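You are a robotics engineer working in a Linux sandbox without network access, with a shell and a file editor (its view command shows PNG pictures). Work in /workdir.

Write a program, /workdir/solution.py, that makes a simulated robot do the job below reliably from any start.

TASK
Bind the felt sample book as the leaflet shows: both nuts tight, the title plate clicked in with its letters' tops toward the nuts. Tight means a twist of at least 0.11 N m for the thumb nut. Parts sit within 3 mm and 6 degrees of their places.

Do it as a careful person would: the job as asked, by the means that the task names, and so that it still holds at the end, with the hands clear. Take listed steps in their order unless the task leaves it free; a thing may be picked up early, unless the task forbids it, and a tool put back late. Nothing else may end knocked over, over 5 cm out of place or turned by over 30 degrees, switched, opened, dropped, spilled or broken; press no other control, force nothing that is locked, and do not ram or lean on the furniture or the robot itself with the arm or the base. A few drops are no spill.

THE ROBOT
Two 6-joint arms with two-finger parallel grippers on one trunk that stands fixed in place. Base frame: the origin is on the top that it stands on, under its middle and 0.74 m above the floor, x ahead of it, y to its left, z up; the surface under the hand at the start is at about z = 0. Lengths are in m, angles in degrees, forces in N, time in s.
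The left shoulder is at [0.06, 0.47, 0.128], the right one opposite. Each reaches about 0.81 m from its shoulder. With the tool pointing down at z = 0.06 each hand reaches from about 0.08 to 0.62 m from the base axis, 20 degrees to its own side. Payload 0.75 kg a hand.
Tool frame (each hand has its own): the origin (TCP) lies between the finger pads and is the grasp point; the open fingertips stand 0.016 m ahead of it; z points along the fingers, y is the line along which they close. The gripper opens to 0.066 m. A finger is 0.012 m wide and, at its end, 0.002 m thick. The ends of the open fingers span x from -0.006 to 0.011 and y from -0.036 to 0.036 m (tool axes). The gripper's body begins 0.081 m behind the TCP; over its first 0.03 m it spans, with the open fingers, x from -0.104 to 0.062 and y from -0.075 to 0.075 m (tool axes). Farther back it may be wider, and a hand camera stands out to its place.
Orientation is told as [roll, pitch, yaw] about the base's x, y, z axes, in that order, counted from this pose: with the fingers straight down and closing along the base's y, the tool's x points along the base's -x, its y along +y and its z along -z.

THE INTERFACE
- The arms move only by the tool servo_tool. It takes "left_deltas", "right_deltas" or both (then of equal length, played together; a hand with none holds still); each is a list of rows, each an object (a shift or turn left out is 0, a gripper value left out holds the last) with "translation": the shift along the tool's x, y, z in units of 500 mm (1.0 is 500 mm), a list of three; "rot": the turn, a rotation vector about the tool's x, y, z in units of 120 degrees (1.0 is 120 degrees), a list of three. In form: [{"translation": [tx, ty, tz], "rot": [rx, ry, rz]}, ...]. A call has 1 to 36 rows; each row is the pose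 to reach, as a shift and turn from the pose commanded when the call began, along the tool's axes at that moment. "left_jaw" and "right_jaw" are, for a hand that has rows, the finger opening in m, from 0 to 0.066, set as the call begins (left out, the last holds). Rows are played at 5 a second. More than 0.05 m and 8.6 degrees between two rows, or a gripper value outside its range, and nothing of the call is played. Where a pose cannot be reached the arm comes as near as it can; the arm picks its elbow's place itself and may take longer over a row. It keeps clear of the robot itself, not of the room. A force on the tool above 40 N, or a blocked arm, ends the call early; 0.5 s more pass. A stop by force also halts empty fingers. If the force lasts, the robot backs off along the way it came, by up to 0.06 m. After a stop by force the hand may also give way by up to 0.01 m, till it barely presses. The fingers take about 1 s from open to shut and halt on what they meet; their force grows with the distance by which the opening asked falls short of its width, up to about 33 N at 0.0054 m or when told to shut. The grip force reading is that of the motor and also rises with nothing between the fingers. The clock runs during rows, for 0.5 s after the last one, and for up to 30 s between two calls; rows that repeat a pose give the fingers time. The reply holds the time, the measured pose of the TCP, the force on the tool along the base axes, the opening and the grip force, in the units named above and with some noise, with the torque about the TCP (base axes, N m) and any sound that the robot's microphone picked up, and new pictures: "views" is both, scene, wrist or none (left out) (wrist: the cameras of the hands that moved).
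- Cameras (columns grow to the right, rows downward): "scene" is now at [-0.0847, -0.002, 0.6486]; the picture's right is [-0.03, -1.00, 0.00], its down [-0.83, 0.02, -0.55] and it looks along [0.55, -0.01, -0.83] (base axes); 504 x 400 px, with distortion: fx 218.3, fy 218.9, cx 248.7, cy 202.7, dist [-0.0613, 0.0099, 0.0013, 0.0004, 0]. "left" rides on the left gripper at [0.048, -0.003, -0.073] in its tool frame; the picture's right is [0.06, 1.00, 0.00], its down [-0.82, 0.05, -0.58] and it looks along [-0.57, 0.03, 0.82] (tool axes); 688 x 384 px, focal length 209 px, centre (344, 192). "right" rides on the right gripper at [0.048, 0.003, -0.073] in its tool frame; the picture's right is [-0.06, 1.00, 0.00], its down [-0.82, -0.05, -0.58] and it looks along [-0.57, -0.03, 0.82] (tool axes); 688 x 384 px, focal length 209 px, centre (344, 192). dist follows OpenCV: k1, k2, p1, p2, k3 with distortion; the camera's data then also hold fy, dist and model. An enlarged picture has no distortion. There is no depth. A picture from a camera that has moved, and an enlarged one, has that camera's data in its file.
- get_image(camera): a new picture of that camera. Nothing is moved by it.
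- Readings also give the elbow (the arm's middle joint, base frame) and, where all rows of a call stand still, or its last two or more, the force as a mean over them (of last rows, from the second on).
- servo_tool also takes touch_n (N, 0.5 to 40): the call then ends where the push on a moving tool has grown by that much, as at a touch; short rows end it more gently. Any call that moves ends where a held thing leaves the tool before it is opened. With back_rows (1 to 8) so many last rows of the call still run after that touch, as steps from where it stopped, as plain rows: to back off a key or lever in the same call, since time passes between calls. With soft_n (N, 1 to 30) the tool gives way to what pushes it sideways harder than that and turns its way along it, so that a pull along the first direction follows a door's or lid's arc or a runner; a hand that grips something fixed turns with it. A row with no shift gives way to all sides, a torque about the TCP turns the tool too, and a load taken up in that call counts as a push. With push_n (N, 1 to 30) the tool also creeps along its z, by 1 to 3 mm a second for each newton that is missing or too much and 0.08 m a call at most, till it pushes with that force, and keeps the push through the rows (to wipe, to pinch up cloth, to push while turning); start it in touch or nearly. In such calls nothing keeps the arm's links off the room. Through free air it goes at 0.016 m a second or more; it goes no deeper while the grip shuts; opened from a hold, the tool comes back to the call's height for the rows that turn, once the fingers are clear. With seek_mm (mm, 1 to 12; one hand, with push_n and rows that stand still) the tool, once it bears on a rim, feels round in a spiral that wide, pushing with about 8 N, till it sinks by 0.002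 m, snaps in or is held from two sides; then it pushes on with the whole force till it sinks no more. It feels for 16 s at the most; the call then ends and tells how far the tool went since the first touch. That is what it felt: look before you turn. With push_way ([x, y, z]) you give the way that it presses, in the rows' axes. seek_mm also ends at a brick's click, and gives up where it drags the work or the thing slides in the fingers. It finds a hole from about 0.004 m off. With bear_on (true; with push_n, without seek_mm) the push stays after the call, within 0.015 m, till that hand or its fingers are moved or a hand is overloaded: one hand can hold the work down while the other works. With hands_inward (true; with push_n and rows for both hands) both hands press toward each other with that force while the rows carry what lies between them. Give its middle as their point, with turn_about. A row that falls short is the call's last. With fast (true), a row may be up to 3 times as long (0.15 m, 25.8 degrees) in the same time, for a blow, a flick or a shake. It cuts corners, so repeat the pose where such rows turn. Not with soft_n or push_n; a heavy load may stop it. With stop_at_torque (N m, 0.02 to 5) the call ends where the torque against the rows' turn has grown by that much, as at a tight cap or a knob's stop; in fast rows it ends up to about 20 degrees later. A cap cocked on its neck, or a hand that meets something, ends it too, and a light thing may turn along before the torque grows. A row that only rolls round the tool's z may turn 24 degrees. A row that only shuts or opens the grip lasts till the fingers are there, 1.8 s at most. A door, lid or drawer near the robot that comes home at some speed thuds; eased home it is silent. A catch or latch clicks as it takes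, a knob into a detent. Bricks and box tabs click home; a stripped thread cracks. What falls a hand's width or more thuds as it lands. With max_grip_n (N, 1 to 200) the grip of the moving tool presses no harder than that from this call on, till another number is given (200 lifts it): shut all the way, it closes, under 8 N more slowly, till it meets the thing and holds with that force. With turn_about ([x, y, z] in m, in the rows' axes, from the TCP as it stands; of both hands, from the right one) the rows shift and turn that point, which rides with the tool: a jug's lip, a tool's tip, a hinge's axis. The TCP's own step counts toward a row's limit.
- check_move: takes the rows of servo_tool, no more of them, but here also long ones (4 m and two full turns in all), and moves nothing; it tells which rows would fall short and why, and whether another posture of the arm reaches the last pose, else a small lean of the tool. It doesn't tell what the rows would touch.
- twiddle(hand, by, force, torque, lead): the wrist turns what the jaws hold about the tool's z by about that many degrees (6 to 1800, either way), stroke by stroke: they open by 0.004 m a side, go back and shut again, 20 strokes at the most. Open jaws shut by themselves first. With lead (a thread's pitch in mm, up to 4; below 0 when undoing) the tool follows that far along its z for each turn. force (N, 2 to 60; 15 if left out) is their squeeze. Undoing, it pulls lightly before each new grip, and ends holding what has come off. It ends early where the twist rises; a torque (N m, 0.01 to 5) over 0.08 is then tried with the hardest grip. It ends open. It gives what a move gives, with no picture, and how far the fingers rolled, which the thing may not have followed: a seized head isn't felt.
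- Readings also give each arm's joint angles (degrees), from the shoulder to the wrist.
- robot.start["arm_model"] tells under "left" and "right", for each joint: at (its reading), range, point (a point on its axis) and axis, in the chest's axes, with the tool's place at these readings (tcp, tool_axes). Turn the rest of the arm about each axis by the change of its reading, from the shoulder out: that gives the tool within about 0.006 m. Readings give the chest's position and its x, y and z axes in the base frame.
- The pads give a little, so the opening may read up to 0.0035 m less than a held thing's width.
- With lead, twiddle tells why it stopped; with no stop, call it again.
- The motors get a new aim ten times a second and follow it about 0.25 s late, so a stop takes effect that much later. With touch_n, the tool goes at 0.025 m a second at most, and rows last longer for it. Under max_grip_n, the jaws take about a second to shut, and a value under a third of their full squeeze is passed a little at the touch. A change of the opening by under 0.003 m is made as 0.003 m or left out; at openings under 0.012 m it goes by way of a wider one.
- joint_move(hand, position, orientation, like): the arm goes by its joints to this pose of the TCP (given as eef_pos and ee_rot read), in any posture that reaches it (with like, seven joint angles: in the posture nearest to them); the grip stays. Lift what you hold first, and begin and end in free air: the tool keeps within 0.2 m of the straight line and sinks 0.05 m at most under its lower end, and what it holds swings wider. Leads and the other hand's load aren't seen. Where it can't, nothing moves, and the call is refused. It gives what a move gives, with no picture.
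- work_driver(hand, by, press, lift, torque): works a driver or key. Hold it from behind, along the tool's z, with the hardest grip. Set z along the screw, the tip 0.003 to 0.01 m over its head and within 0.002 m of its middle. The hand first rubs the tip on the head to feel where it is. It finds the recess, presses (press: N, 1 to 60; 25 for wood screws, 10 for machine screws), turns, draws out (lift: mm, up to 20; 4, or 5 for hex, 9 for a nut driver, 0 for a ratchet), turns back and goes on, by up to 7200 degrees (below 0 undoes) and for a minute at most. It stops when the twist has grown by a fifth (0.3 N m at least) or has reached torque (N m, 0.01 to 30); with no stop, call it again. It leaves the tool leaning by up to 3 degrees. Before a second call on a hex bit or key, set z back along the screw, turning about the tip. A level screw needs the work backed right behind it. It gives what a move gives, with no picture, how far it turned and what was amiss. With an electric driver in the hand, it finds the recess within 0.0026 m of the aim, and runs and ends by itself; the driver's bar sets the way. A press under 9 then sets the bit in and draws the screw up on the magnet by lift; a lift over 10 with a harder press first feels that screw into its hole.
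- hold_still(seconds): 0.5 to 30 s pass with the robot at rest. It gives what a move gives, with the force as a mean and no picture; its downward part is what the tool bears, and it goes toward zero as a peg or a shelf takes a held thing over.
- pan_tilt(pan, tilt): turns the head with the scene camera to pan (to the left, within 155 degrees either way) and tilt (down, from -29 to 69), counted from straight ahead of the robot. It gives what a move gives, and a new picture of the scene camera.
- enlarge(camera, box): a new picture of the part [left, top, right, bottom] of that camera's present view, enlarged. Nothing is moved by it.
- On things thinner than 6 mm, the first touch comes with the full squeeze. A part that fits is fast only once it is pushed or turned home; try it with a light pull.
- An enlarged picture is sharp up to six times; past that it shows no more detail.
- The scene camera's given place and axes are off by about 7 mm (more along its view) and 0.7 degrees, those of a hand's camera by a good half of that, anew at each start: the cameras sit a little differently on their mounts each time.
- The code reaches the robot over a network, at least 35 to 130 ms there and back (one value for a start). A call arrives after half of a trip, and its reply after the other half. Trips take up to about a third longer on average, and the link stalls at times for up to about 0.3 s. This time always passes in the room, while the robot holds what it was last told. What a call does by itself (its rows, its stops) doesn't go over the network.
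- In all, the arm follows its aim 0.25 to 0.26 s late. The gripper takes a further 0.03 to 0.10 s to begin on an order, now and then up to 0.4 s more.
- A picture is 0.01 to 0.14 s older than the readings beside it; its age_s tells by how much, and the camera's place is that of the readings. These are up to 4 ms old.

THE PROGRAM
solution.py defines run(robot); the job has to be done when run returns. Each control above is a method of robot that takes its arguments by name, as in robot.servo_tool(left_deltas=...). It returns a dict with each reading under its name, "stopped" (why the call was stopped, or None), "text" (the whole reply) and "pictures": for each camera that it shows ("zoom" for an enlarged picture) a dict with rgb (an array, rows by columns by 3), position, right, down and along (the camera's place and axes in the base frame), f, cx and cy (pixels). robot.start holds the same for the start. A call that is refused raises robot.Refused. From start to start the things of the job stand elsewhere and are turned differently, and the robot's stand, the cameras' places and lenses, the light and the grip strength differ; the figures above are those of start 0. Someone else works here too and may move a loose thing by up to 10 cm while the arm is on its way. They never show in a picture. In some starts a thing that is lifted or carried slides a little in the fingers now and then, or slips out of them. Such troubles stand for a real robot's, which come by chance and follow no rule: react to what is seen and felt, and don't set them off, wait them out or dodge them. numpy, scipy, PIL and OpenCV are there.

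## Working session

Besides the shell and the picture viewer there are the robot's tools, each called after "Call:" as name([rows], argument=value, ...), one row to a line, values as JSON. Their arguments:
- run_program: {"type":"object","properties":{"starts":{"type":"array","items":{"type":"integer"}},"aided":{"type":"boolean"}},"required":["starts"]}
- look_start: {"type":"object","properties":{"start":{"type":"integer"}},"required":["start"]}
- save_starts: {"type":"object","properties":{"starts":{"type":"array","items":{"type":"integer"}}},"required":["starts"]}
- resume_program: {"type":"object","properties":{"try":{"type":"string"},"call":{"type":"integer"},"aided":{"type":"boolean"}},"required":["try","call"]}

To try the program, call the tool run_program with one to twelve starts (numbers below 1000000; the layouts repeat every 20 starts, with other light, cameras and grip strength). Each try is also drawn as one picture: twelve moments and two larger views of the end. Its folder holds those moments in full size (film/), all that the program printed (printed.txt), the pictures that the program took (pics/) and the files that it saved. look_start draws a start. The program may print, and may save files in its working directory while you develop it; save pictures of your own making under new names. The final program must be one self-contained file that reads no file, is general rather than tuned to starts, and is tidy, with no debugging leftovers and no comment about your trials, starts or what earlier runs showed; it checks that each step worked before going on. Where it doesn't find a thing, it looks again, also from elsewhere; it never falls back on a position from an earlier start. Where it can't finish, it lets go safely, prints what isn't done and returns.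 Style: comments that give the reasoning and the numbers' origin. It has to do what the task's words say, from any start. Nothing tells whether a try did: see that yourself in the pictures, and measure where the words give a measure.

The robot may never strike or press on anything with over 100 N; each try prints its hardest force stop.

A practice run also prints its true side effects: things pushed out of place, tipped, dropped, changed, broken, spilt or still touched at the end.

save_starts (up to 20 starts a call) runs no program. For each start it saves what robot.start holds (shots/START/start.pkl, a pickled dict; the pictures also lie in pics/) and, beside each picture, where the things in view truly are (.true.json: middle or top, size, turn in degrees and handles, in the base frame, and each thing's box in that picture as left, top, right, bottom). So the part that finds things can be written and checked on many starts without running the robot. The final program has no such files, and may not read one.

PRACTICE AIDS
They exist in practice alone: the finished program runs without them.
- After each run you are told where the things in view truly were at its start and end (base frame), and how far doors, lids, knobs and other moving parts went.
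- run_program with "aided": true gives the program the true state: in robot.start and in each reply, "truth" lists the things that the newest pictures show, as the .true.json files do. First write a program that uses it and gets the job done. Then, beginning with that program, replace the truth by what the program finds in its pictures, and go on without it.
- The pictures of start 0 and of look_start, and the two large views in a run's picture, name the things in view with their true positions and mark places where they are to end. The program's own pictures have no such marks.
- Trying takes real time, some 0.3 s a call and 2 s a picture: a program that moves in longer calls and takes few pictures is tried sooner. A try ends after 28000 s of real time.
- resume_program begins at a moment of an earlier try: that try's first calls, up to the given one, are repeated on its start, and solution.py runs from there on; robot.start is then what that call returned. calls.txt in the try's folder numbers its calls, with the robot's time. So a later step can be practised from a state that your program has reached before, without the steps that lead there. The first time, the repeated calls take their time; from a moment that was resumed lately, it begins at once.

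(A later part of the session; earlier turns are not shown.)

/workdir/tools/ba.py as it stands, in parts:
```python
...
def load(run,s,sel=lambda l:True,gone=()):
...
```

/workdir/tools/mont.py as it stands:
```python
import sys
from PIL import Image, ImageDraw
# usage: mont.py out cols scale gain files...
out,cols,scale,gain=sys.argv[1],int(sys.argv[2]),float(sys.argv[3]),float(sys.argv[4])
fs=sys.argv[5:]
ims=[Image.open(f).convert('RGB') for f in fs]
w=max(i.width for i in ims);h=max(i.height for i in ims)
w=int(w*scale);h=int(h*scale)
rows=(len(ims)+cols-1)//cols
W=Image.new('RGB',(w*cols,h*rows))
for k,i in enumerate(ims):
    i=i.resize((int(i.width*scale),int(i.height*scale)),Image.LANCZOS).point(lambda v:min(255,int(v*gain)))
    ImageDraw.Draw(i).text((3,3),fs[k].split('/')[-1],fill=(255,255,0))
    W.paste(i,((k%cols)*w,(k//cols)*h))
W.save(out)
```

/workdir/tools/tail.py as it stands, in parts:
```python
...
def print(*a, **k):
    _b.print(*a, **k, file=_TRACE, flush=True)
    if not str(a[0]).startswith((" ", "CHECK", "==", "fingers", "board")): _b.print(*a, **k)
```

View /tmp/m.png

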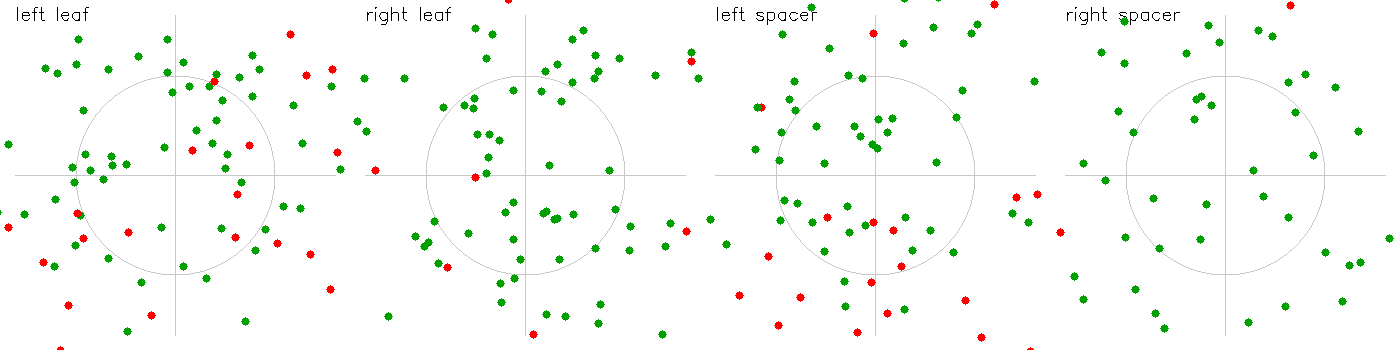

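```bash
cd /workdir; python - <<'EOF'
import pickle,numpy as np
L=pickle.load(open('/workdir/runs/052_start133/log.pkl','rb'))
l=L['looks'][14]; r=L['log'][l['call']-1]; print(r[0],r[1]); print(r[2].keys()); 
for t in r[2]['truth']: print(t)
EOF
python tools/mont.py /tmp/m.png 2 0.8 1 runs/052_start133/look011.jpg runs/052_start133/look014.jpg runs/052_start133/look015.jpg runs/052_start133/look021.jpg
```

```text
enlarge {'camera': 'left', 'box': [8, 0, 682, 376]}
dict_keys(['stopped', 'text', '1.02 times; it has an f, cx and cy of its own', 'truth'])
{'name': 'green sample leaf', 'centre': [0.295, -0.014, 0.062], 'size': [0.133, 0.052, 0.005], 'yaw': -89.0, 'tilt': 1, 'foot_top_z': [0.058, 0.065]}
{'name': 'spacer strip', 'centre': [0.275, 0.325, 0.022], 'size': [0.114, 0.016, 0.003], 'yaw': -90.0, 'tilt': 0, 'foot_top_z': [0.02, 0.023]}
{'name': 'blue sample leaf', 'centre': [0.455, -0.187, 0.022], 'size': [0.133, 0.052, 0.005], 'yaw': -90.0, 'tilt': 0, 'foot_top_z': [0.02, 0.025]}
{'name': 'spacer strip', 'centre': [0.365, 0.325, 0.022], 'size': [0.114, 0.016, 0.003], 'yaw': -90.0, 'tilt': 0, 'foot_top_z': [0.02, 0.023]}
{'name': 'red sample leaf', 'centre': [0.455, 0.163, 0.022], 'size': [0.133, 0.052, 0.005], 'yaw': -90.0, 'tilt': 0, 'foot_top_z': [0.02, 0.025]}
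{'name': 'spacer strip', 'centre': [0.455, 0.325, 0.022], 'size': [0.114, 0.016, 0.003], 'yaw': -90.0, 'tilt': 0, 'foot_top_z': [0.02, 0.023]}
{'name': 'yellow sample leaf', 'centre': [0.275, -0.187, 0.022], 'size': [0.133, 0.052, 0.005], 'yaw': -90.0, 'tilt': 0, 'foot_top_z': [0.02, 0.025]}
{'name': 'spacer strip', 'centre': [0.275, -0.345, 0.022], 'size': [0.114, 0.016, 0.003], 'yaw': -90.0, 'tilt': 0, 'foot_top_z': [0.02, 0.023]}
{'name': 'pink sample leaf', 'centre': [0.365, 0.163, 0.022], 'size': [0.133, 0.052, 0.005], 'yaw': -90.0, 'tilt': 0, 'foot_top_z': [0.02, 0.025]}
{'name': 'spacer strip', 'centre': [0.365, -0.345, 0.022], 'size': [0.114, 0.016, 0.003], 'yaw': -90.0, 'tilt': 0, 'foot_top_z': [0.02, 0.023]}
{'name': 'front cover', 'centre': [0.365, -0.181, 0.023], 'size': [0.122, 0.052, 0.005], 'yaw': -90.0, 'tilt': 0, 'foot_top_z': [0.02, 0.025]}
{'name': 'thumb nut', 'centre': [0.478, 0.058, 0.019], 'size': [0.018, 0.018, 0.013], 'yaw': -97.0, 'tilt': 0, 'foot_top_z': [0.012, 0.025]}
{'name': 'thumb nut', 'centre': [0.361, -0.031, 0.019], 'size': [0.018, 0.018, 0.013], 'yaw': -80.0, 'tilt': 0, 'foot_top_z': [0.012, 0.025]}
{'name': 'title plate', 'centre': [0.465, -0.01, 0.023], 'size': [0.06, 0.02, 0.006], 'yaw': -90.0, 'tilt': 0, 'foot_top_z': [0.02, 0.026]}
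{'name': 'back cover', 'centre': [0.306, -0.01, 0.033], 'size': [0.138, 0.056, 0.042], 'yaw': -90.0, 'tilt': 0, 'foot_top_z': [0.012, 0.054]}
{'name': 'sample book kit board', 'centre': [0.365, -0.01, 0.01], 'size': [0.83, 0.28, 0.02], 'yaw': -90.0, 'tilt': 0, 'foot_top_z': [0.0, 0.02]}
```

View /tmp/m.png

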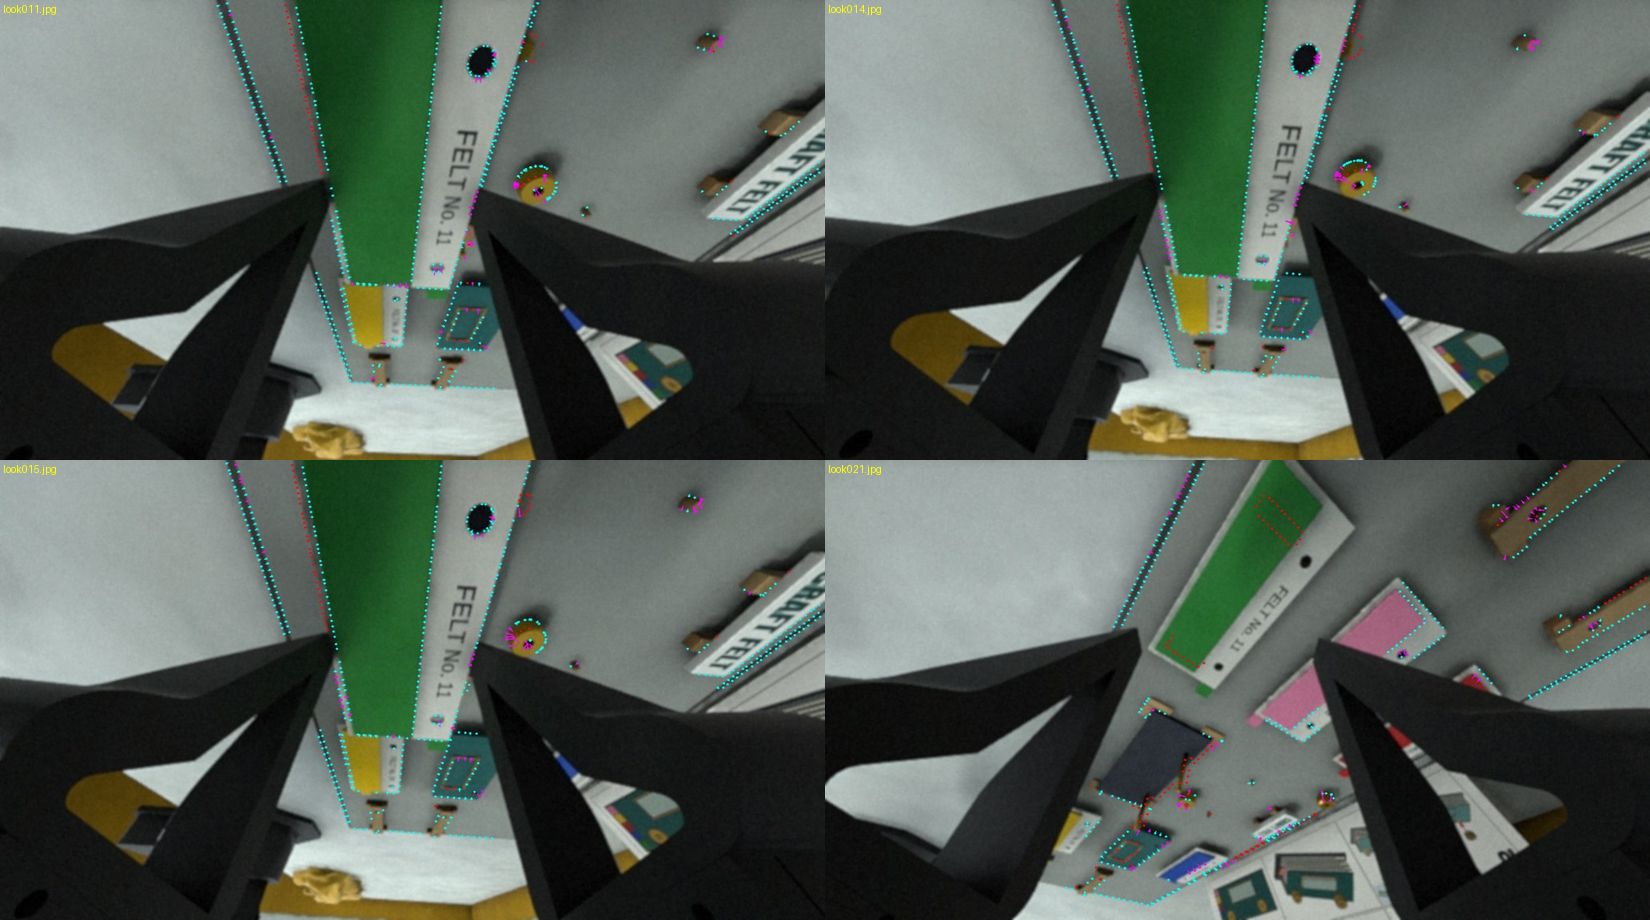

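```bash
cd /workdir; cat > tools/bias.py <<'EOF'
import pickle,numpy as np,glob,sys,collections
np.set_printoptions(suppress=True,precision=2,linewidth=200)
R=collections.defaultdict(list); S=collections.defaultdict(list)
for pat in sys.argv[1:]:
  for d in sorted(glob.glob(f'/workdir/runs/{pat}*')):
    L=pickle.load(open(d+'/log.pkl','rb'))
    for l in L['looks']:
        h=l['held']
        if not h or 'nut' in h or 'plate' in h: continue
        tr=L['log'][l['call']-1][2]['truth']; T=l['things'][h]; B=l['things']['back cover']
        rel=(np.linalg.inv(B)@T)[:3,3]*1e3
        if rel[0]>-8: continue
        c=(0,0,1.5) if 'spacer' in h else (-18,4,2.5) if 'cover' in h else (-18,-1.5,2.3)
        e=(T@np.r_[np.array(c)*1e-3,1])[:3]; b=(B@np.r_[-0.018,0,0.021,1])[:3]
        t=min(tr,key=lambda t:np.linalg.norm(t['centre']-e)); tb=[t for t in tr if t['name']=='back cover']
        if not tb: continue
        err=np.r_[(e-t['centre'])-(b-tb[0]['centre']), e-t['centre'], b-tb[0]['centre']]*1e3
        R[h,l['side']].append(err); S[d[-12:],l['side']].append(err)
for k,v in R.items(): v=np.array(v); print(f'{k[0]:12s}{k[1]:6s}{len(v):4d} rel',v.mean(0)[:3],v.std(0)[:3],'held',v.mean(0)[3:6],'back',v.mean(0)[6:])
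for k,v in sorted(S.items(),key=lambda k:k[0][::-1]): v=np.array(v); print(f'{k[0]:13s}{k[1]:6s}{len(v):4d} rel',v.mean(0)[:3],v.std(0)[:3],'held',v.mean(0)[3:6],'back',v.mean(0)[6:])
EOF
python tools/bias.py 051 052
```

```text
green leaf  left   123 rel [-0.81  0.15  0.24] [1.1  0.51 0.31] held [-8.03  0.25  0.25] back [-7.22  0.11  0.01]
green leaf  right    5 rel [-0.31 -0.02  0.28] [0.18 0.88 0.22] held [9.27 1.78 0.36] back [9.58 1.8  0.08]
spacer 1    left    77 rel [-0.13 -0.   -0.01] [0.49 0.43 0.63] held [-3.15 -1.19  0.2 ] back [-3.02 -1.19  0.21]
blue leaf   right   73 rel [-0.22 -0.19 -0.08] [0.46 0.4  0.3 ] held [-2.85 -0.92  0.42] back [-2.63 -0.73  0.49]
spacer 2    left    76 rel [-0.34  0.05 -0.5 ] [0.45 0.64 0.36] held [-3.18 -1.12  0.2 ] back [-2.84 -1.17  0.71]
red leaf    left    91 rel [-0.51 -0.26 -0.3 ] [0.87 0.51 0.41] held [-3.16 -0.8   0.39] back [-2.65 -0.54  0.69]
spacer 3    left    76 rel [-0.05 -0.13 -0.29] [0.37 0.43 0.37] held [-2.39 -1.17  0.39] back [-2.33 -1.04  0.68]
yellow leaf right   80 rel [-0.39 -0.02 -0.18] [1.08 0.46 0.38] held [-4.88 -1.36  0.4 ] back [-4.49 -1.34  0.58]
spacer 4    right   73 rel [-0.06 -0.05  0.02] [0.36 0.51 0.37] held [-2.55 -0.65  0.46] back [-2.49 -0.59  0.43]
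pink leaf   left    69 rel [0.02 0.1  0.27] [0.45 0.55 0.38] held [-1.36 -0.83  0.61] back [-1.38 -0.93  0.34]
spacer 5    right   72 rel [-0.12  0.08  0.24] [0.43 0.34 0.48] held [-2.58 -0.63  0.46] back [-2.47 -0.72  0.23]
front cover right   72 rel [0.12 0.23 0.09] [0.51 0.51 0.34] held [-2.74 -0.75  0.3 ] back [-2.86 -0.99  0.21]
pink leaf   right    4 rel [-0.61 -0.19  0.57] [0.15 0.26 0.25] held [-15.18   2.07   0.58] back [-14.56   2.26   0.01]
051_start121 left    32 rel [-0.18 -0.15 -0.2 ] [0.46 0.42 0.38] held [9.07 1.87 0.19] back [9.26 2.03 0.39]
051_start123 left    31 rel [-0.24 -0.17 -0.22] [0.39 0.33 0.47] held [-11.05  -6.     0.27] back [-10.81  -5.83   0.49]
051_start130 left    31 rel [-0.15  0.1   0.01] [0.31 0.3  0.48] held [1.26 7.8  0.47] back [1.41 7.71 0.46]
051_start133 left    50 rel [-0.74  0.02 -0.04] [1.23 0.72 0.54] held [-15.06   2.21   0.22] back [-14.31   2.19   0.27]
051_start136 left    31 rel [-0.2  -0.21 -0.14] [0.5  0.52 0.53] held [-14.81  -2.25   0.38] back [-14.61  -2.04   0.53]
051_start140 left    40 rel [-0.69  0.07  0.15] [1.18 0.62 0.38] held [ 1.21 -1.98  0.5 ] back [ 1.9  -2.05  0.35]
051_start146 left    31 rel [-0.17 -0.28 -0.17] [0.7  0.59 0.51] held [ 1.08 -8.28  0.41] back [ 1.25 -8.    0.58]
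051_start152 left    37 rel [ 0.01  0.04 -0.06] [0.39 0.53 0.38] held [ 5.21 -2.11  0.38] back [ 5.2  -2.15  0.44]
052_start121 left    25 rel [-0.47  0.   -0.19] [0.32 0.43 0.5 ] held [9.01 2.03 0.22] back [9.48 2.03 0.4 ]
052_start123 left    24 rel [-0.12 -0.06 -0.26] [0.36 0.56 0.39] held [-10.9   -5.98   0.19] back [-10.78  -5.93   0.45]
052_start130 left    24 rel [-0.04  0.21 -0.09] [0.31 0.34 0.48] held [1.29 7.9  0.5 ] back [1.33 7.69 0.59]
052_start133 left    63 rel [-1.06 -0.01  0.15] [1.02 0.54 0.67] held [-14.96   2.12   0.3 ] back [-13.91   2.13   0.15]
052_start136 left    21 rel [-0.15  0.05 -0.08] [0.5  0.51 0.36] held [-14.94  -2.17   0.29] back [-14.79  -2.22   0.37]
052_start140 left    24 rel [-0.22  0.2  -0.15] [0.41 0.48 0.4 ] held [ 1.18 -2.02  0.41] back [ 1.4  -2.22  0.56]
052_start146 left    24 rel [-0.05  0.09 -0.24] [0.39 0.43 0.44] held [ 1.08 -8.13  0.31] back [ 1.14 -8.21  0.55]
052_start152 left    24 rel [ 0.03  0.03 -0.22] [0.3  0.54 0.44] held [ 5.09 -2.04  0.26] back [ 5.06 -2.07  0.48]
051_start121 right   30 rel [-0.04  0.09  0.16] [0.4  0.62 0.34] held [9.26 2.1  0.44] back [9.3  2.01 0.27]
051_start123 right   26 rel [-0.02  0.07  0.13] [0.48 0.41 0.4 ] held [-10.73  -5.85   0.53] back [-10.71  -5.91   0.4 ]
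051_start130 right   26 rel [-0.1   0.08 -0.2 ] [0.33 0.41 0.29] held [1.32 8.01 0.33] back [1.42 7.93 0.53]
051_start133 right   25 rel [0.07 0.09 0.21] [0.38 0.5  0.66] held [-15.18   2.76   0.29] back [-15.24   2.67   0.08]
051_start136 right   35 rel [-0.86 -0.09  0.04] [1.5  0.54 0.44] held [-14.65  -2.1    0.41] back [-13.78  -2.01   0.37]
051_start140 right   25 rel [ 0.05 -0.18  0.17] [0.34 0.38 0.34] held [ 1.22 -1.91  0.45] back [ 1.17 -1.73  0.29]
051_start146 right   25 rel [-0.13  0.07 -0.18] [0.34 0.51 0.34] held [ 1.23 -7.99  0.37] back [ 1.37 -8.06  0.55]
051_start152 right   25 rel [-0.17 -0.02 -0.06] [0.47 0.43 0.37] held [ 5.18 -1.67  0.33] back [ 5.35 -1.65  0.39]
052_start121 right   17 rel [-0.13 -0.08  0.18] [0.43 0.4  0.36] held [9.33 2.14 0.37] back [9.46 2.22 0.19]
052_start123 right   20 rel [-0.12  0.05  0.04] [0.45 0.51 0.33] held [-10.67  -5.85   0.48] back [-10.55  -5.89   0.44]
052_start130 right   21 rel [-0.1   0.19 -0.19] [0.34 0.41 0.35] held [1.34 7.9  0.39] back [1.44 7.72 0.58]
052_start133 right   24 rel [-0.05 -0.13  0.04] [0.47 0.33 0.47] held [-14.83   2.29   0.37] back [-14.79   2.42   0.33]
052_start136 right   20 rel [ 0.26 -0.21  0.1 ] [0.43 0.47 0.29] held [-14.53  -2.07   0.31] back [-14.79  -1.86   0.21]
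052_start140 right   20 rel [-0.17  0.09  0.07] [0.32 0.49 0.32] held [ 1.49 -1.86  0.64] back [ 1.66 -1.95  0.58]
052_start146 right   20 rel [-0.35  0.08 -0.09] [0.44 0.56 0.27] held [ 1.26 -7.99  0.46] back [ 1.6  -8.07  0.54]
052_start152 right   20 rel [-0.19  0.   -0.1 ] [0.43 0.34 0.29] held [ 5.18 -1.67  0.37] back [ 5.36 -1.67  0.47]
```

```bash
cd /workdir && cat build.sh && wc -l src/* && cat src/d_job.py
```

```text
#!/bin/bash
cd /workdir
cat src/a_vision.py src/b_kit.py src/c_arm.py src/d_job.py > solution.py
if [ "$1" != final ]; then cat tools/tail.py $1 >> solution.py; fi
python -m py_compile solution.py
  532 src/a_vision.py
  192 src/b_kit.py
  282 src/c_arm.py
  747 src/d_job.py
 1753 total


# ---------------------------------------------------------------- the job

WIDE_OPEN = 0.066
CRUISE = 0.075  # the posts' tips stand 0.054 m high
PAD = np.array([3.8, 0, 0]) * MM  # the middle of a finger's end lies a little off the wrist's axis
IN_GRIP = spread_of([2.5, 0.7, 1.2], [1.5, 3.5, 1])  # tool axes: flat pads leave sliding and pivoting
END_RADIUS = 6.5 * MM  # from the middle of a finger's end to its corners, with some room
SPINS = [turn(UP * angle * DEG) for angle in sorted(range(-180, 180, 15), key=abs)]
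LEDGE = 10 * MM  # the posts' threaded ends are this long, and thinner than the rest
PITCH, LEAD_IN = 0.9 * MM, 4.5 * MM  # as seen; a nut sinks this far onto a post before it bites
STROKE = 135 * DEG  # either way; after three quarters of a turn the pads centre the nut the other way too
TIGHT = 0.17  # N m beyond the wrist's friction: the 0.11 asked, and three times the reading's noise
SURE = 40  # edges met less edges missed, in a close picture; a part that is there scores 50 to 200
TIPS_BOX = [258, 108, 430, 204]  # the part of a hand camera's picture that holds the finger ends


def find_board(view):
    """Slide and turn the pattern of the coloured parts over the table until the hues agree."""
    pixel = 4 * MM
    table = from_above(np.array([0.35, 0, 0.024]), pixel, 400)
    pixels = view.project(table.on_level(all_pixels(table), 0.024))
    hues = tones(sample(view.smooth(1), pixels))[..., 1:]
    hues = (hues - np.median(hues[view.holds(pixels)], axis=0)) * view.holds(pixels)[..., None]
    model = from_above(np.array([0, 0, 0.024]), pixel, 220)
    pattern = np.nan_to_num(tones(render(model, Kit(np.eye(4)).things(), all_pixels(model))[0]))[..., 1:]
    pattern = (pattern - pattern.mean((0, 1))).astype(np.float32)
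    found = []
    for yaw in np.arange(-90, 90, 1.5):
        turned = cv2.warpAffine(pattern, cv2.getRotationMatrix2D(tuple(model.centre), yaw, 1), tuple(model.size))
        _, score, _, corner = cv2.minMaxLoc(cv2.matchTemplate(hues.astype(np.float32), turned, cv2.TM_CCORR))
        found.append((score / np.sum(pattern ** 2), yaw, corner))
    score, yaw, corner = max(found)
    return level_pose(table.on_level(corner + model.centre, 0.024) * [1, 1, 0], yaw * DEG), score


def pointing(across, lean):
    """Tool axes for fingers that close along `across`, leaning so that the camera's side goes down."""
    return np.column_stack([np.cross(across, -UP), across, -UP]) @ turn([0, -lean, 0])


def raised(T, height):
    return pose(T[:3, :3], T[:3, 3] + height * UP)


def gape(part):
    return min(WIDE_OPEN, part.width + 0.014)


class Binder:
    def __init__(self, robot):
        self.robot = robot
        self.arms = [Arm(robot, "left"), Arm(robot, "right")]
        self.kit = self.working = None

    def park(self, arm, **options):
        """Over the bare table beside the trunk, out of the other arm's way and the head's view."""
        rest = pose(pointing(np.array([arm.sign, 0.0, 0]), 0), (0.14, arm.sign * 0.28, 0.15))
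        now = arm.tool()
        arm.move(raised(now, max(0, CRUISE - now[2, 3])), rest, pace=35 * MM, **options)
        self.working = None

    def find_fingers(self, arm):
        """The camera sits differently at each start: find the finger ends in its view, against the bare table."""
        behind = Thing("table", [box((-300, 300), (-300, 300), (100, 110), TABLE, edges=False)], np.eye(4))
        for before, y in ((0.07, 0.26), (0.09, 0.22), (0.11, 0.18)):
            spot = (self.kit.board.corners()[8:16, 0].min() - before, arm.sign * y, 0.08)
            arm.move(pose(pointing(np.array([arm.sign, 0.0, 0]), 0), spot), jaw=0.038)
            view = View(self.robot.enlarge(camera=arm.side, box=TIPS_BOX)["pictures"]["zoom"], arm.eye)
            fingers = Thing("fingers", finger_solids(arm.opening), np.eye(4), spread_of(3, 0.25))
            ends = outline(view, fingers, 12)[0]
            fingers.T = pose(at=dark_shift(view, ends[ends[:, 2] > -0.012], 0.02))
            edges, _ = fit(view, [fingers, behind], [fingers], [(4, 4), (2, 4), (1, 4), (1, 3)])
            print("fingers", edges.met.mean(), (inverse(fingers.T) @ arm.eye)[:3, 3] / MM)
            if edges.met.mean() > 0.75:
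                arm.eye = inverse(fingers.T) @ arm.eye
                return
        raise Setback(f"the {arm.side} camera does not show its fingers")

    def surroundings(self, arm):
        return self.kit.things() + [Thing("fingers", finger_solids(arm.opening), arm.tool(), rides=CAMERA)]

    def look(self, arm, around=None):
        """Take a picture with a hand's camera and correct the arm and the things by it.

        The view's `found` lists the things whose edges are where they are now believed to be.
        """
        picture = arm.picture(around)
        slopes, before = arm.camera_doubt()
        view, things, held = View(picture, arm.camera()), self.surroundings(arm), arm.held
        if held:
            held.T, held.spread = arm.tool() @ arm.grip, turned_spread(IN_GRIP, arm.tool()[:3, :3])
        free = [t for t in things if t.spread is not None and view.holds(view.project(t.corners())).any()]
        marks = [self.kit.board] + [t for t in free if t is not held]
        # The landmarks lie about 0.15 m from the camera.
        blur = view.f * np.sqrt(np.linalg.eigvalsh(before[:3, :3] / 0.15 ** 2 + before[3:, 3:])[-1])
        if coarse_levels(blur):
            fit(view, things, [], coarse_levels(blur), before, marks)
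        for thing in free:
            if coarse_levels(view.blur(thing)):
                fit(view, things, [thing], coarse_levels(view.blur(thing)))
        edges, after = fit(view, things, free, [(1, 4), (1, 2)], before, marks)
        arm.learn(slopes, before, view.T, after[:6, :6])
        if held:
            arm.grip = inverse(arm.tool()) @ arm.camera() @ inverse(view.T) @ held.T
        self.note(arm, view, things, edges, blur)
        view.things, view.found = things, []
        for k, thing in enumerate(free, 1):
            met = edges.met[edges.index == things.index(thing)]
            if met.sum() >= max(12, (0.35 if thing is held else 0.55) * len(met)):  # a held page shades its edges
                view.found.append(thing)
                thing.spread = at_least(after[6 * k:6 * k + 6, 6 * k:6 * k + 6], RESTING)
        return view

    def is_clear(self, tool, part=None, shut=False):
        """Whether a hand at this pose is clear of everything but the part it is after."""
        openings = (0, 0) if shut else (part.width, gape(part)) if part else (0, WIDE_OPEN)
        hand = Thing("hand", hand_solids(*openings), tool)
        others = [thing for thing in self.kit.things() if part is None or part not in (thing, thing.rides)]
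        return all(clearance(hand, thing) > 0 for thing in others)

    def can_be(self, arm, tool, part=None):
        return arm.reaches(tool) and self.is_clear(tool, part)

    def hover(self, spot, height, back=0.0, swing=0.0):
        """Bring the nearer hand's camera to face a spot from above, or slantwise from `back` before it."""
        arm = min(self.arms, key=lambda arm: np.linalg.norm(spot - arm.points[0]))
        across = turn(UP * swing) @ unit(np.cross(UP, spot - arm.points[0]))
        for lean in range(0, 50, 10):
            rot = pointing(across, lean * DEG)
            tool = pose(rot, spot - height * rot[:, 2] - back * np.cross(across, UP))
            if self.can_be(arm, tool):
                self.travel(arm, tool, jaw=WIDE_OPEN)
                return arm
        return None

    def travel(self, arm, goal, **options):
        """Up, across above the posts, and down to the goal, with the other arm parked."""
        if self.working not in (None, arm):
            self.park(self.working)
        self.working = arm
        if "jaw" in options and arm.tool()[2, 3] < CRUISE - 0.015:  # fingers must not move beside a post
            arm.move(raised(arm.tool(), CRUISE - arm.tool()[2, 3]))
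        now = arm.tool()
        arm.move(*[raised(T, CRUISE - T[2, 3]) for T in (now, goal) if T[2, 3] < CRUISE], goal, **options)

    def find(self, part):
        """Look for a lost part: where it was last known, then over the whole board, nearest first."""
        spots = apply(self.kit.board.T, [(x * MM, y * MM, RAIL_TOP) for x in (-110, 0, 110) for y in range(-300, 301, 100)])
        near, tried = np.r_[part.last[:2], RAIL_TOP], []
        for spot in [near, *sorted(spots, key=lambda spot: np.linalg.norm(spot - near))]:
            arm = self.hover(spot, 0.12)
            if arm:
                for place, _, score in likely_places(self.look(arm), self.surroundings(arm), part, spot, self.kit.within):
                    print("  candidate", place / MM, score)
                    if all(np.linalg.norm(place - other) > 0.02 for other in tried):
                        tried.append(place)
                        if self.recognise(part, place):
                            return
        raise Setback(f"the {part.name} is nowhere to be seen")

    def recognise(self, part, place):
        """Look closely at a likely place, and from the side too, until one way of lying is left."""
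        ways, around = [], place + 2 * (part.shape() - part.middle)
        for back, swing in ((0, 0), (0.13, 0), (0.13, 50), (0.13, -50)):
            arm = self.hover(place, 0.06, back, swing * DEG)
            if arm is None:
                continue
            view, others = self.look(arm, around), self.surroundings(arm)
            ways = weigh(view, others, part, ways)
            if not ways or ways[0][0] < SURE:
                places = likely_places(view, others, part, place, self.kit.within)
                if not places:
                    return False
                ways = ways_to_lie(view, others, part, *places[0][:2])
                if part.seat is not None and np.linalg.norm((self.kit.back.T[:3, 3] - place)[:2]) < 0.08:
                    ways.append((10, self.kit.back.T @ part.seat, part.play))
                ways = weigh(view, others, part, ways)
            print("  ways", [(int(w), int(np.arccos(T[2, 2]) / DEG)) for w, T, _ in ways[:8]], ways[0][1][:3, 3] / MM)
            if ways[0][0] >= SURE and all(T[:3, 2] @ ways[0][1][:3, 2] > np.cos(15 * DEG) for _, T, _ in ways):
                break
        if ways and ways[0][0] >= SURE:
            _, part.T, part.spread = ways[0]
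        return part.T is not None

    def prepare(self):
        board, score = find_board(View(self.robot.start["pictures"]["scene"],
                                       camera_pose(self.robot.start["pictures"]["scene"])))
        print("board", board[:3, 3], turn_vector(board[:3, :3]) / DEG, score)
        self.kit = Kit(board)
        for arm in self.arms:
            self.park(arm)
            arm.resync()
        for arm in self.arms:
            self.find_fingers(arm)
            for y, z in ((200, 170), (110, 110)):
                arm.move(board @ pose(pointing(np.array([arm.sign, 0.0, 0]), 0), np.array([-30, arm.sign * y, z]) * MM))
                self.look(arm)
            self.park(arm)
        for nut in self.kit.nuts:  # they are sought now, so that no finger comes down on one
            with suppress(Setback):
                self.find(nut)

    # ------------------------------------------------------------ taking and leaving

    def by_nearness(self, T):
        return sorted(self.arms, key=lambda arm: np.linalg.norm(T[:3, 3] - arm.points[0]))

    def flat_grips(self, part):
        """Arms and tool poses (the part's axes) that close on a flat part's long edges, handiest first.

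        The wrist leans toward its own shoulder, which lengthens the reach. A part on rails
        is gripped past its underside, one on a bare surface with the finger ends down on that.
        """
        for bite in (part.bite, min(part.bite, -0.2 * MM)):
            for along in (0, 14, -14):
                for lean in (12, 20, 28, 36, -12) if bite == part.bite else (0, 12, 24, 36, -12):
                    for arm in self.by_nearness(part.T):
                        for side in (arm.sign, -arm.sign):
                            rot = pointing(np.array([side, 0.0, 0]), lean * DEG)
                            depth = bite - END_RADIUS * abs(np.sin(lean * DEG))
                            yield arm, pose(rot, part.middle + [0, along * MM, -depth] - rot @ PAD)

    def rough_grips(self, part):
        """Grips that only serve to move a flat part that leans or is hemmed in.

        The hand may slope less than the part does. Its lower finger comes down beside the
        lower edge as far as there is room, and follows the ground from there as it closes.
        """
        slope = np.arctan2(part.T[2, 0], part.T[2, 2])
        for share, along, lean in product((0.5, 0.15, 1), (0, 20, -20, 45, -45), (0, 15, 30)):
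            skew = turn([0, slope * (1 - share), 0])
            edge = np.array([-np.sign(slope) * part.width / 2, 0, 0])
            at = part.middle + [0, along * MM, 0] + skew[:, 2] * (edge @ skew[:, 2] + END_RADIUS * np.sin(lean * DEG))
            for arm, side in product(self.by_nearness(part.T), (1, -1)):
                rot = skew @ pointing(np.array([side * arm.sign, 0.0, 0]), lean * DEG)
                if arm.reaches(part.T @ pose(rot, at)):
                    for height in np.arange(0.5, 1.6 + 7 * abs(np.sin(slope)), 1) * MM:
                        yield arm, pose(rot, at - rot @ PAD + height * part.T[2, :3])

    def nut_grips(self, nut, leans):
        """Arms and tool poses (the nut's axes) that close on its head, about square to its axis.

        The finger ends go 3.5 mm past its middle. Where the ground is in the way they stay
        higher, and take it with the pads' lower side.
        """
        middle, axis = apply(nut.T, nut.middle), nut.T[:3, 2]
        upright = abs(axis[2]) > np.cos(10 * DEG)
        for height, lean, arm, spin in product((0, 1.5, 3, 4.5), leans, self.by_nearness(nut.T), SPINS):
            across = spin @ unit(np.cross(UP, middle - arm.points[0] if upright else axis))
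            if abs(across @ axis) < np.sin(11 * DEG):
                rot = pointing(across, lean * DEG)
                end = middle + (3.5 * rot[:, 2] + height * (UP - 0.8 * np.sign(lean) * rot[:, 0])) * MM
                yield arm, inverse(nut.T) @ pose(rot, end - rot @ PAD)

    def choose(self, part, grips, goals):
        """The first grip that suits both where the part lies and one of its goals, with that goal."""
        for arm, grip in grips:
            if self.can_be(arm, part.T @ grip, part):
                for goal in goals(arm, grip):
                    if self.can_be(arm, goal @ grip, part):
< truncated lines 274-462 >
...bove it, where the posts widen."""
        for spread in (IN_NEST, JOLTED):
            self.kit.bind(part)
            self.kit.back.spread = spread
            if part is self.kit.cover:
                part.spread = at_least(part.spread, spread_of([0.1, 0.1, 3], [2, 2, 0.1]))
            view = self.look(self.working, self.kit.back.corners())
            if part in view.found:
                break
        share, off = presence(view, view.things, part), gap(part.T, self.kit.back.T @ part.seat)
        print("  lies", part in view.found, f"{share:.2f}", off / leeway_of(1, 1))
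        if share < 0.6 or part is self.kit.cover and off[2] > 0.7 * MM:
            part.rides = None
            raise Setback("it does not lie in its seat")

    # ------------------------------------------------------------ the pages

    def add_page(self, page):
        if self.kit.hangs(page) and not page.misses:  # a grip on it would tip the book
            page.misses = 1
            self.shove(page, apply(page.T, [0.003, 0, page.rise]), self.kit.back.T[:3, 0], -0.008 * UP)
            raise Setback("it hung on the posts")
        if self.kit.seated(page):  # it may have fallen into place
            with suppress(Setback):
                return self.check_seat(page)
        tips = pose(at=POST_TOP * UP)
        arm = self.take(page, raised(tips, 0.002))
        self.engage(arm, tips, np.array([-0.014, 0, 0]), leeway_of([0.45, 0.45, 1.2], [0.8, 1.5, 0.35]))
        self.slide_down(arm, page, tips)
        self.release(arm)
        self.check_seat(page)

    def slide_down(self, arm, page, tips):
        """A page that is off centre catches where the posts widen.

        It is let go 2.5 mm above its seat, where the fingers are clear of the felt under it.
        """
        def below(depth, centred=LEDGE):
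            return arm.arched(self.kit.back.T @ pose(at=aside - centred * UP) @ tips, centred - depth)

        def sinks(goal, enough):
            for _ in range(2):
                if -self.offset(arm, tips)[2] < enough:
                    arm.nudge(goal, arm.grip, straight, touching=True)
                    show("ledge" if enough == past else "down")
            return -self.offset(arm, tips)[2] >= past

        def show(what):
            print("  ", what, self.offset(arm, tips) / leeway_of(1, 1), arm.reply[f"{arm.side}_force"])

        seat = POST_TOP - page.seat[2, 3]
        past, straight = min(LEDGE + 0.002, seat - 0.0007), leeway_of([0.4, 0.4, 2], [2, 3, 0.3])
        for k in range(10):
            # The pictures may be half a millimetre off, so the later tries spiral out that far.
            aside = turn(UP * k * 137.5 * DEG)[0] * 0.25 * MM * np.sqrt(k)
            arm.settle(below(0.006), arm.grip, leeway_of([0.6, 0.6, 2.5], [1.2, 2, 0.45]), tries=8, touching=True)
            show("centred")
            if sinks(below(min(0.015, seat + 0.001)), past):
                end = below(seat - 0.0025, centred=seat - 0.0025)
                if -self.offset(arm, tips)[2] < seat - 0.007:
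                    arm.move(end @ inverse(arm.grip), pace=4 * MM, touching=True)
                if sinks(end, seat - 0.005):
                    return
            arm.nudge(below(0.006), arm.grip, straight, touching=True)
            self.look_at_held(arm)
        raise Setback("it catches on the posts")

    # ------------------------------------------------------------ the nuts

    def spun(self, arm, tool):
        """The same tool pose at every heading, first with the wrist toward its shoulder."""
        handy = unit(np.cross(UP, tool[:3, 3] - arm.points[0]))
        facing = turn(UP * (np.arctan2(*handy[1::-1]) - np.arctan2(*tool[1::-1, 1])))
        return [spin @ facing for spin in SPINS]

    def turn_up(self, nut):
        """Turn a tipped nut upward as far as the hand may lean, and set it down in the open.

        That is 80 degrees at best: an upturned nut then falls on its side, and from there upright.
        """
        def tilt_left(grip, lean):
            rot = pointing(np.array([1.0, 0, 0]), lean * DEG) @ grip[:3, :3].T
            return round(np.arccos(np.clip(rot[2, 2], -1, 1)) / (10 * DEG)), rot

        leans = (0, 20, -20, 33, 43, -37)  # farther, and the hand's body would touch the board
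        plans = [(*tilt_left(grip, lean), arm, grip) for (arm, grip), lean in product(self.nut_grips(nut, leans), leans)]
        for _, rot, arm, grip in sorted(plans, key=lambda plan: plan[0]):
            spot = apply(self.kit.board.T, [-0.02, arm.sign * 0.175, BOARD_TOP - (nut.shape() @ rot[2]).min() + 1 * MM])
            goals = [pose(spin @ rot, spot) for spin in self.spun(arm, pose(rot, spot) @ grip)]
            plan = self.choose(nut, [(arm, grip)], lambda arm, grip: goals)
            if plan:
                self.pick(arm, nut, grip)
                self.put_down(arm, plan[2] @ inverse(arm.grip))
                raise Setback("it lay tipped and has been turned")
        raise Setback("no grip reaches it")

    def add_nut(self, nut):
        if not self.kit.seated(nut):
            self.start_nut(nut)
        self.check_seat(nut)
        self.checkpoint("nut on")
        self.tighten(nut)

    def start_nut(self, nut):
        """Stand a nut on the nearer free post."""
        if nut.T[2, 2] < np.cos(15 * DEG):
            self.turn_up(nut)
        taken = [np.sign(other.seat[1, 3]) for other in self.kit.nuts if other.rides is self.kit.back]
        tip = min((np.array([x * MM, y * MM, POST_TOP]) for x, y, _ in HOLES if np.sign(y) not in taken),
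                  key=lambda tip: np.linalg.norm(apply(self.kit.back.T, tip) - nut.T[:3, 3]))

        def goals(arm, grip):
            at = apply(self.kit.back.T, tip)
            return [pose(spin, at) for spin in self.spun(arm, pose(at=at) @ grip)]

        plan = self.choose(nut, self.nut_grips(nut, (0, 15, 28, 40)), goals)
        if plan is None:
            raise Setback("no grip reaches it")
        arm, grip, goal = plan
        entry = inverse(self.kit.back.T) @ goal
        nut.seat = raised(entry, -LEAD_IN)
        self.pick(arm, nut, grip)
        aside = -0.012 * unit(np.cross(UP, (entry @ grip)[:3, 1]))
        self.engage(arm, entry, aside, leeway_of([0.4, 0.4, 1.2], [1, 1, 10]), under=-0.0007)
        self.release(arm, rise=0.02)

    def tighten(self, nut):
        """Run a nut down in strokes of the last joint alone, so that the hand stays over the post."""
        def around(aside=0):
            # The finger ends go just past the head, but stay above the plate's frame, which they sweep over.
            post = apply(self.kit.back.T @ nut.seat, 0.0035 * UP) + aside
            post[2] = max(post[2], self.kit.cover.corners()[:, 2].max() + 0.0035)
            upright = pose(pointing(unit(np.cross(UP, post - arm.points[0])), 0), post)
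            return np.r_[arm.solve(upright, arm.easy)[:5], STROKE]

        def look():
            self.kit.disturb()
            view = self.look(arm)
            if nut not in view.found and presence(view, view.things, nut) < 0.6:
                raise Setback("it is not on its post")
            nut.seat[2, 3] = (inverse(self.kit.back.T) @ nut.T)[2, 3]

        arm, friction, snug, proofs = self.by_nearness(nut.T)[0], [], False, 0
        self.travel(arm, raised(arm.tool(around()), 0.022), jaw=0.03)
        look()
        for k in range(6):  # an idle stroke shows the wrist's friction, and its axis in the pictures
            arm.roll(-STROKE / 3)
            friction.append(arm.twist())
            if k % 2:
                self.look(arm)
        print("   friction", np.array(friction), arm.errors[MOUNT] / leeway_of(1, 1))
        arm.roll(2 * STROKE)
        look()
        arm.move(arm.tool(around()), pace=8 * MM)
        for _ in range(45):  # it takes about ten strokes, and at times as many dry ones
            # Rolling shakes the other joints out of their friction, so the command is mended after it.
            # A snug nut could slip off the pads' edge, so it is then taken nearer to their middle.
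            goal = around(-0.5 * snug * arm.tool()[:3, :3] @ PAD)
            miss = gap(arm.tool(goal), arm.tool())[:3]
            aim = np.r_[(arm.aim + 0.7 * (goal - arm.q))[:5], STROKE]
            if np.linalg.norm(miss[:2]) > 2 * MM or not -3 * MM < miss[2] < 1.7 * MM:
                arm.play([aim])
                arm.roll(-STROKE)
                print("   dry", miss / MM)
            else:
                arm.play([aim], jaw=0)
                if arm.opening < nut.width - 4 * MM:
                    raise Setback("the fingers missed it")
                twists, step, start, steady = [0.0], 8 * DEG, arm.tool(), True
                arm.aim = aim + arm.bend(4)  # bearing down keeps the light book in its nest
                while arm.aim[5] > -STROKE and twists[-1] < TIGHT and steady:
                    arm.roll(-step)
                    twists.append(arm.twist() - np.mean(friction))
                    step = (8 if max(twists[-3:]) > 0.07 else 33) * DEG
                    steady = np.all(np.abs(gap(arm.tool(), start)[:3] + 1.5 * MM * UP) < 2.5 * MM)
                snug = twists[-1] >= TIGHT or snug and arm.aim[5] > STROKE - 55 * DEG
                # A hand that binds against the post can feign a rising twist, but not at once in a new grip.
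                proofs += twists[-1] >= TIGHT and arm.aim[5] > STROKE - 55 * DEG and arm.opening > nut.width - 4 * MM
                print(f"   stroke nut {(nut.seat[2, 3] - POST_TOP) / MM:.1f} miss", miss / MM, "went", gap(arm.tool(), start)[:3] / MM, arm.opening, np.array(twists[1:]))
                arm.play([np.r_[aim[:5], arm.aim[5]]])
                arm.hold(1, jaw=0.026)
                nut.seat[2, 3] -= PITCH * (STROKE - arm.q[5]) / (2 * np.pi)
                if proofs == 2:
                    arm.move(raised(arm.tool(), 0.03), pace=8 * MM)
                    return look()
            arm.roll(STROKE - arm.aim[5])
            look()
        raise Setback("it does not get tight")

    # ------------------------------------------------------------ the title plate

    def read_letters(self, plate):
        """Set the plate's x toward its letters' tops, which hold a sixth more ink than their feet (F, T, R)."""
        arm = self.hover(plate.T[:3, 3], 0.05)
        view = arm and self.look(arm, plate.corners())
        if not view or plate not in view.found:
            raise Setback("it is not where it was")
        face = np.array([[(x, y, 5.3) for y in np.arange(-26, 26, 0.25)] for x in np.arange(-8, 8.1, 0.25)]) * MM
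        light = sample(view.rgb, view.project(apply(plate.T, face))).mean(-1)
        ink = np.mean(1 - light / light.max(0), axis=1)
        ink = ink[ink >= (ink.max() + ink.min()) / 2]
        print("  ink", ink.mean(), ink[-8:].mean() / ink[:8].mean())
        if ink.mean() < 0.2:  # the letters cover 0.4 of their band
            raise Setback("it lies face down")
        if ink[-8:].mean() < ink[:8].mean():
            plate.T = plate.T @ pose(turn(UP * np.pi))

    def add_plate(self, plate):
        if not (self.kit.seated(plate) and self.snapped()):
            self.read_letters(plate)
            rim = raised(plate.seat, 0.002)
            arm = self.take(plate, rim)
            # It goes only 1 mm into its frame unpressed, too little to see: the click will tell.
            self.engage(arm, rim, 0.012 * UP, leeway_of([0.45, 0.45, 1.2], [1, 1.5, 0.6]), sink=-0.0015, under=0.0035)
            self.release(arm, rise=0.025)
            self.check_seat(plate)
            self.click_in(arm, plate)
        self.check_seat(plate)

    def snapped(self):
        return any("snap" in arm.heard for arm in self.arms)

    def click_in(self, arm, plate):
        """Press on the plate's middle with the fingers shut, harder and harder until it snaps."""
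        rot = plate.T[:3, :3] @ pointing(np.array([arm.sign, 0.0, 0]), 0)
        tool = pose(rot, apply(plate.T, [0, 0, 0.0065]) - rot @ PAD)
        arm.move(raised(tool, 0.02), jaw=0)
        arm.move(raised(tool, 0.004), pace=6 * MM)
        arm.settle(raised(tool, 0.002), np.eye(4), leeway_of([1.2, 1.2, 1], 2))
        arm.nudge(raised(tool, -0.002), np.eye(4), leeway_of([1.2, 1.2, 1], 2), touching=True)
        for force in range(6, 24, 4):
            if not self.snapped():
                arm.press(force)
                print("  press", force, gap(arm.tool(), tool) / leeway_of(1, 1), arm.reply[f"{arm.side}_force"], arm.reply.get("heard"))
        arm.press(0)
        arm.move(raised(tool, 0.025), pace=8 * MM, touching=True)
        arm.hold(2, jaw=0.045)
        self.kit.disturb()
        if not self.snapped():
            plate.rides = None
            raise Setback("it does not click")

    # ------------------------------------------------------------ the whole

    def withdraw(self):
        """After a setback: lay down what is still held, open, and rise."""
        arm = self.working
        if arm is None:
            return
        arm.hold(2)  # fingers that have lost their load shut meanwhile
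        if arm.held and arm.opening > arm.held.width - 4 * MM:
            return self.put_down(arm, arm.taken_from)
        if arm.held:
            arm.held.T, arm.held.rides, arm.held = arm.tool() @ arm.grip, None, None
        arm.hold(2, jaw=min(WIDE_OPEN, arm.opening + 0.009))
        arm.move(raised(arm.tool(), 0.03), pace=8 * MM)

    def persist(self, step, part):
        """After each setback the part is sought anew, as it may have slipped or been moved."""
        setbacks = 0
        while setbacks < 12:
            try:
                if setbacks:
                    self.withdraw()
                    if part.rides is not self.kit.back:
                        part.lose()
                if part.T is None:
                    self.find(part)
                if setbacks:
                    self.nest_book()
                return step(part)
            except Setback as setback:
                print(f"{part.name}: {setback}")
                setbacks += 1 if part.T is not None else 6  # a vain search is repeated only once
        raise Setback(f"the {part.name} could not be put in place")


def run(robot):
    binder, left = Binder(robot), []
    try:
        binder.prepare()
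        kit = binder.kit
        left = [(binder.add_page, page) for page in kit.pages] + [(binder.add_nut, nut) for nut in kit.nuts]
        left.append((binder.add_plate, kit.plate))
        while left:
            print("==", left[0][1].name)
            binder.persist(*left[0])
            binder.checkpoint(left[0][1].name)
            left.pop(0)
        print("The book is bound.")
    except Setback as setback:
        print(f"Stopped: {setback}. Not done:", ", ".join(part.name for _, part in left) or "the whole book")
        with suppress(Setback):
            binder.withdraw()
    if binder.working:
        with suppress(Setback):
            binder.park(binder.working)
```

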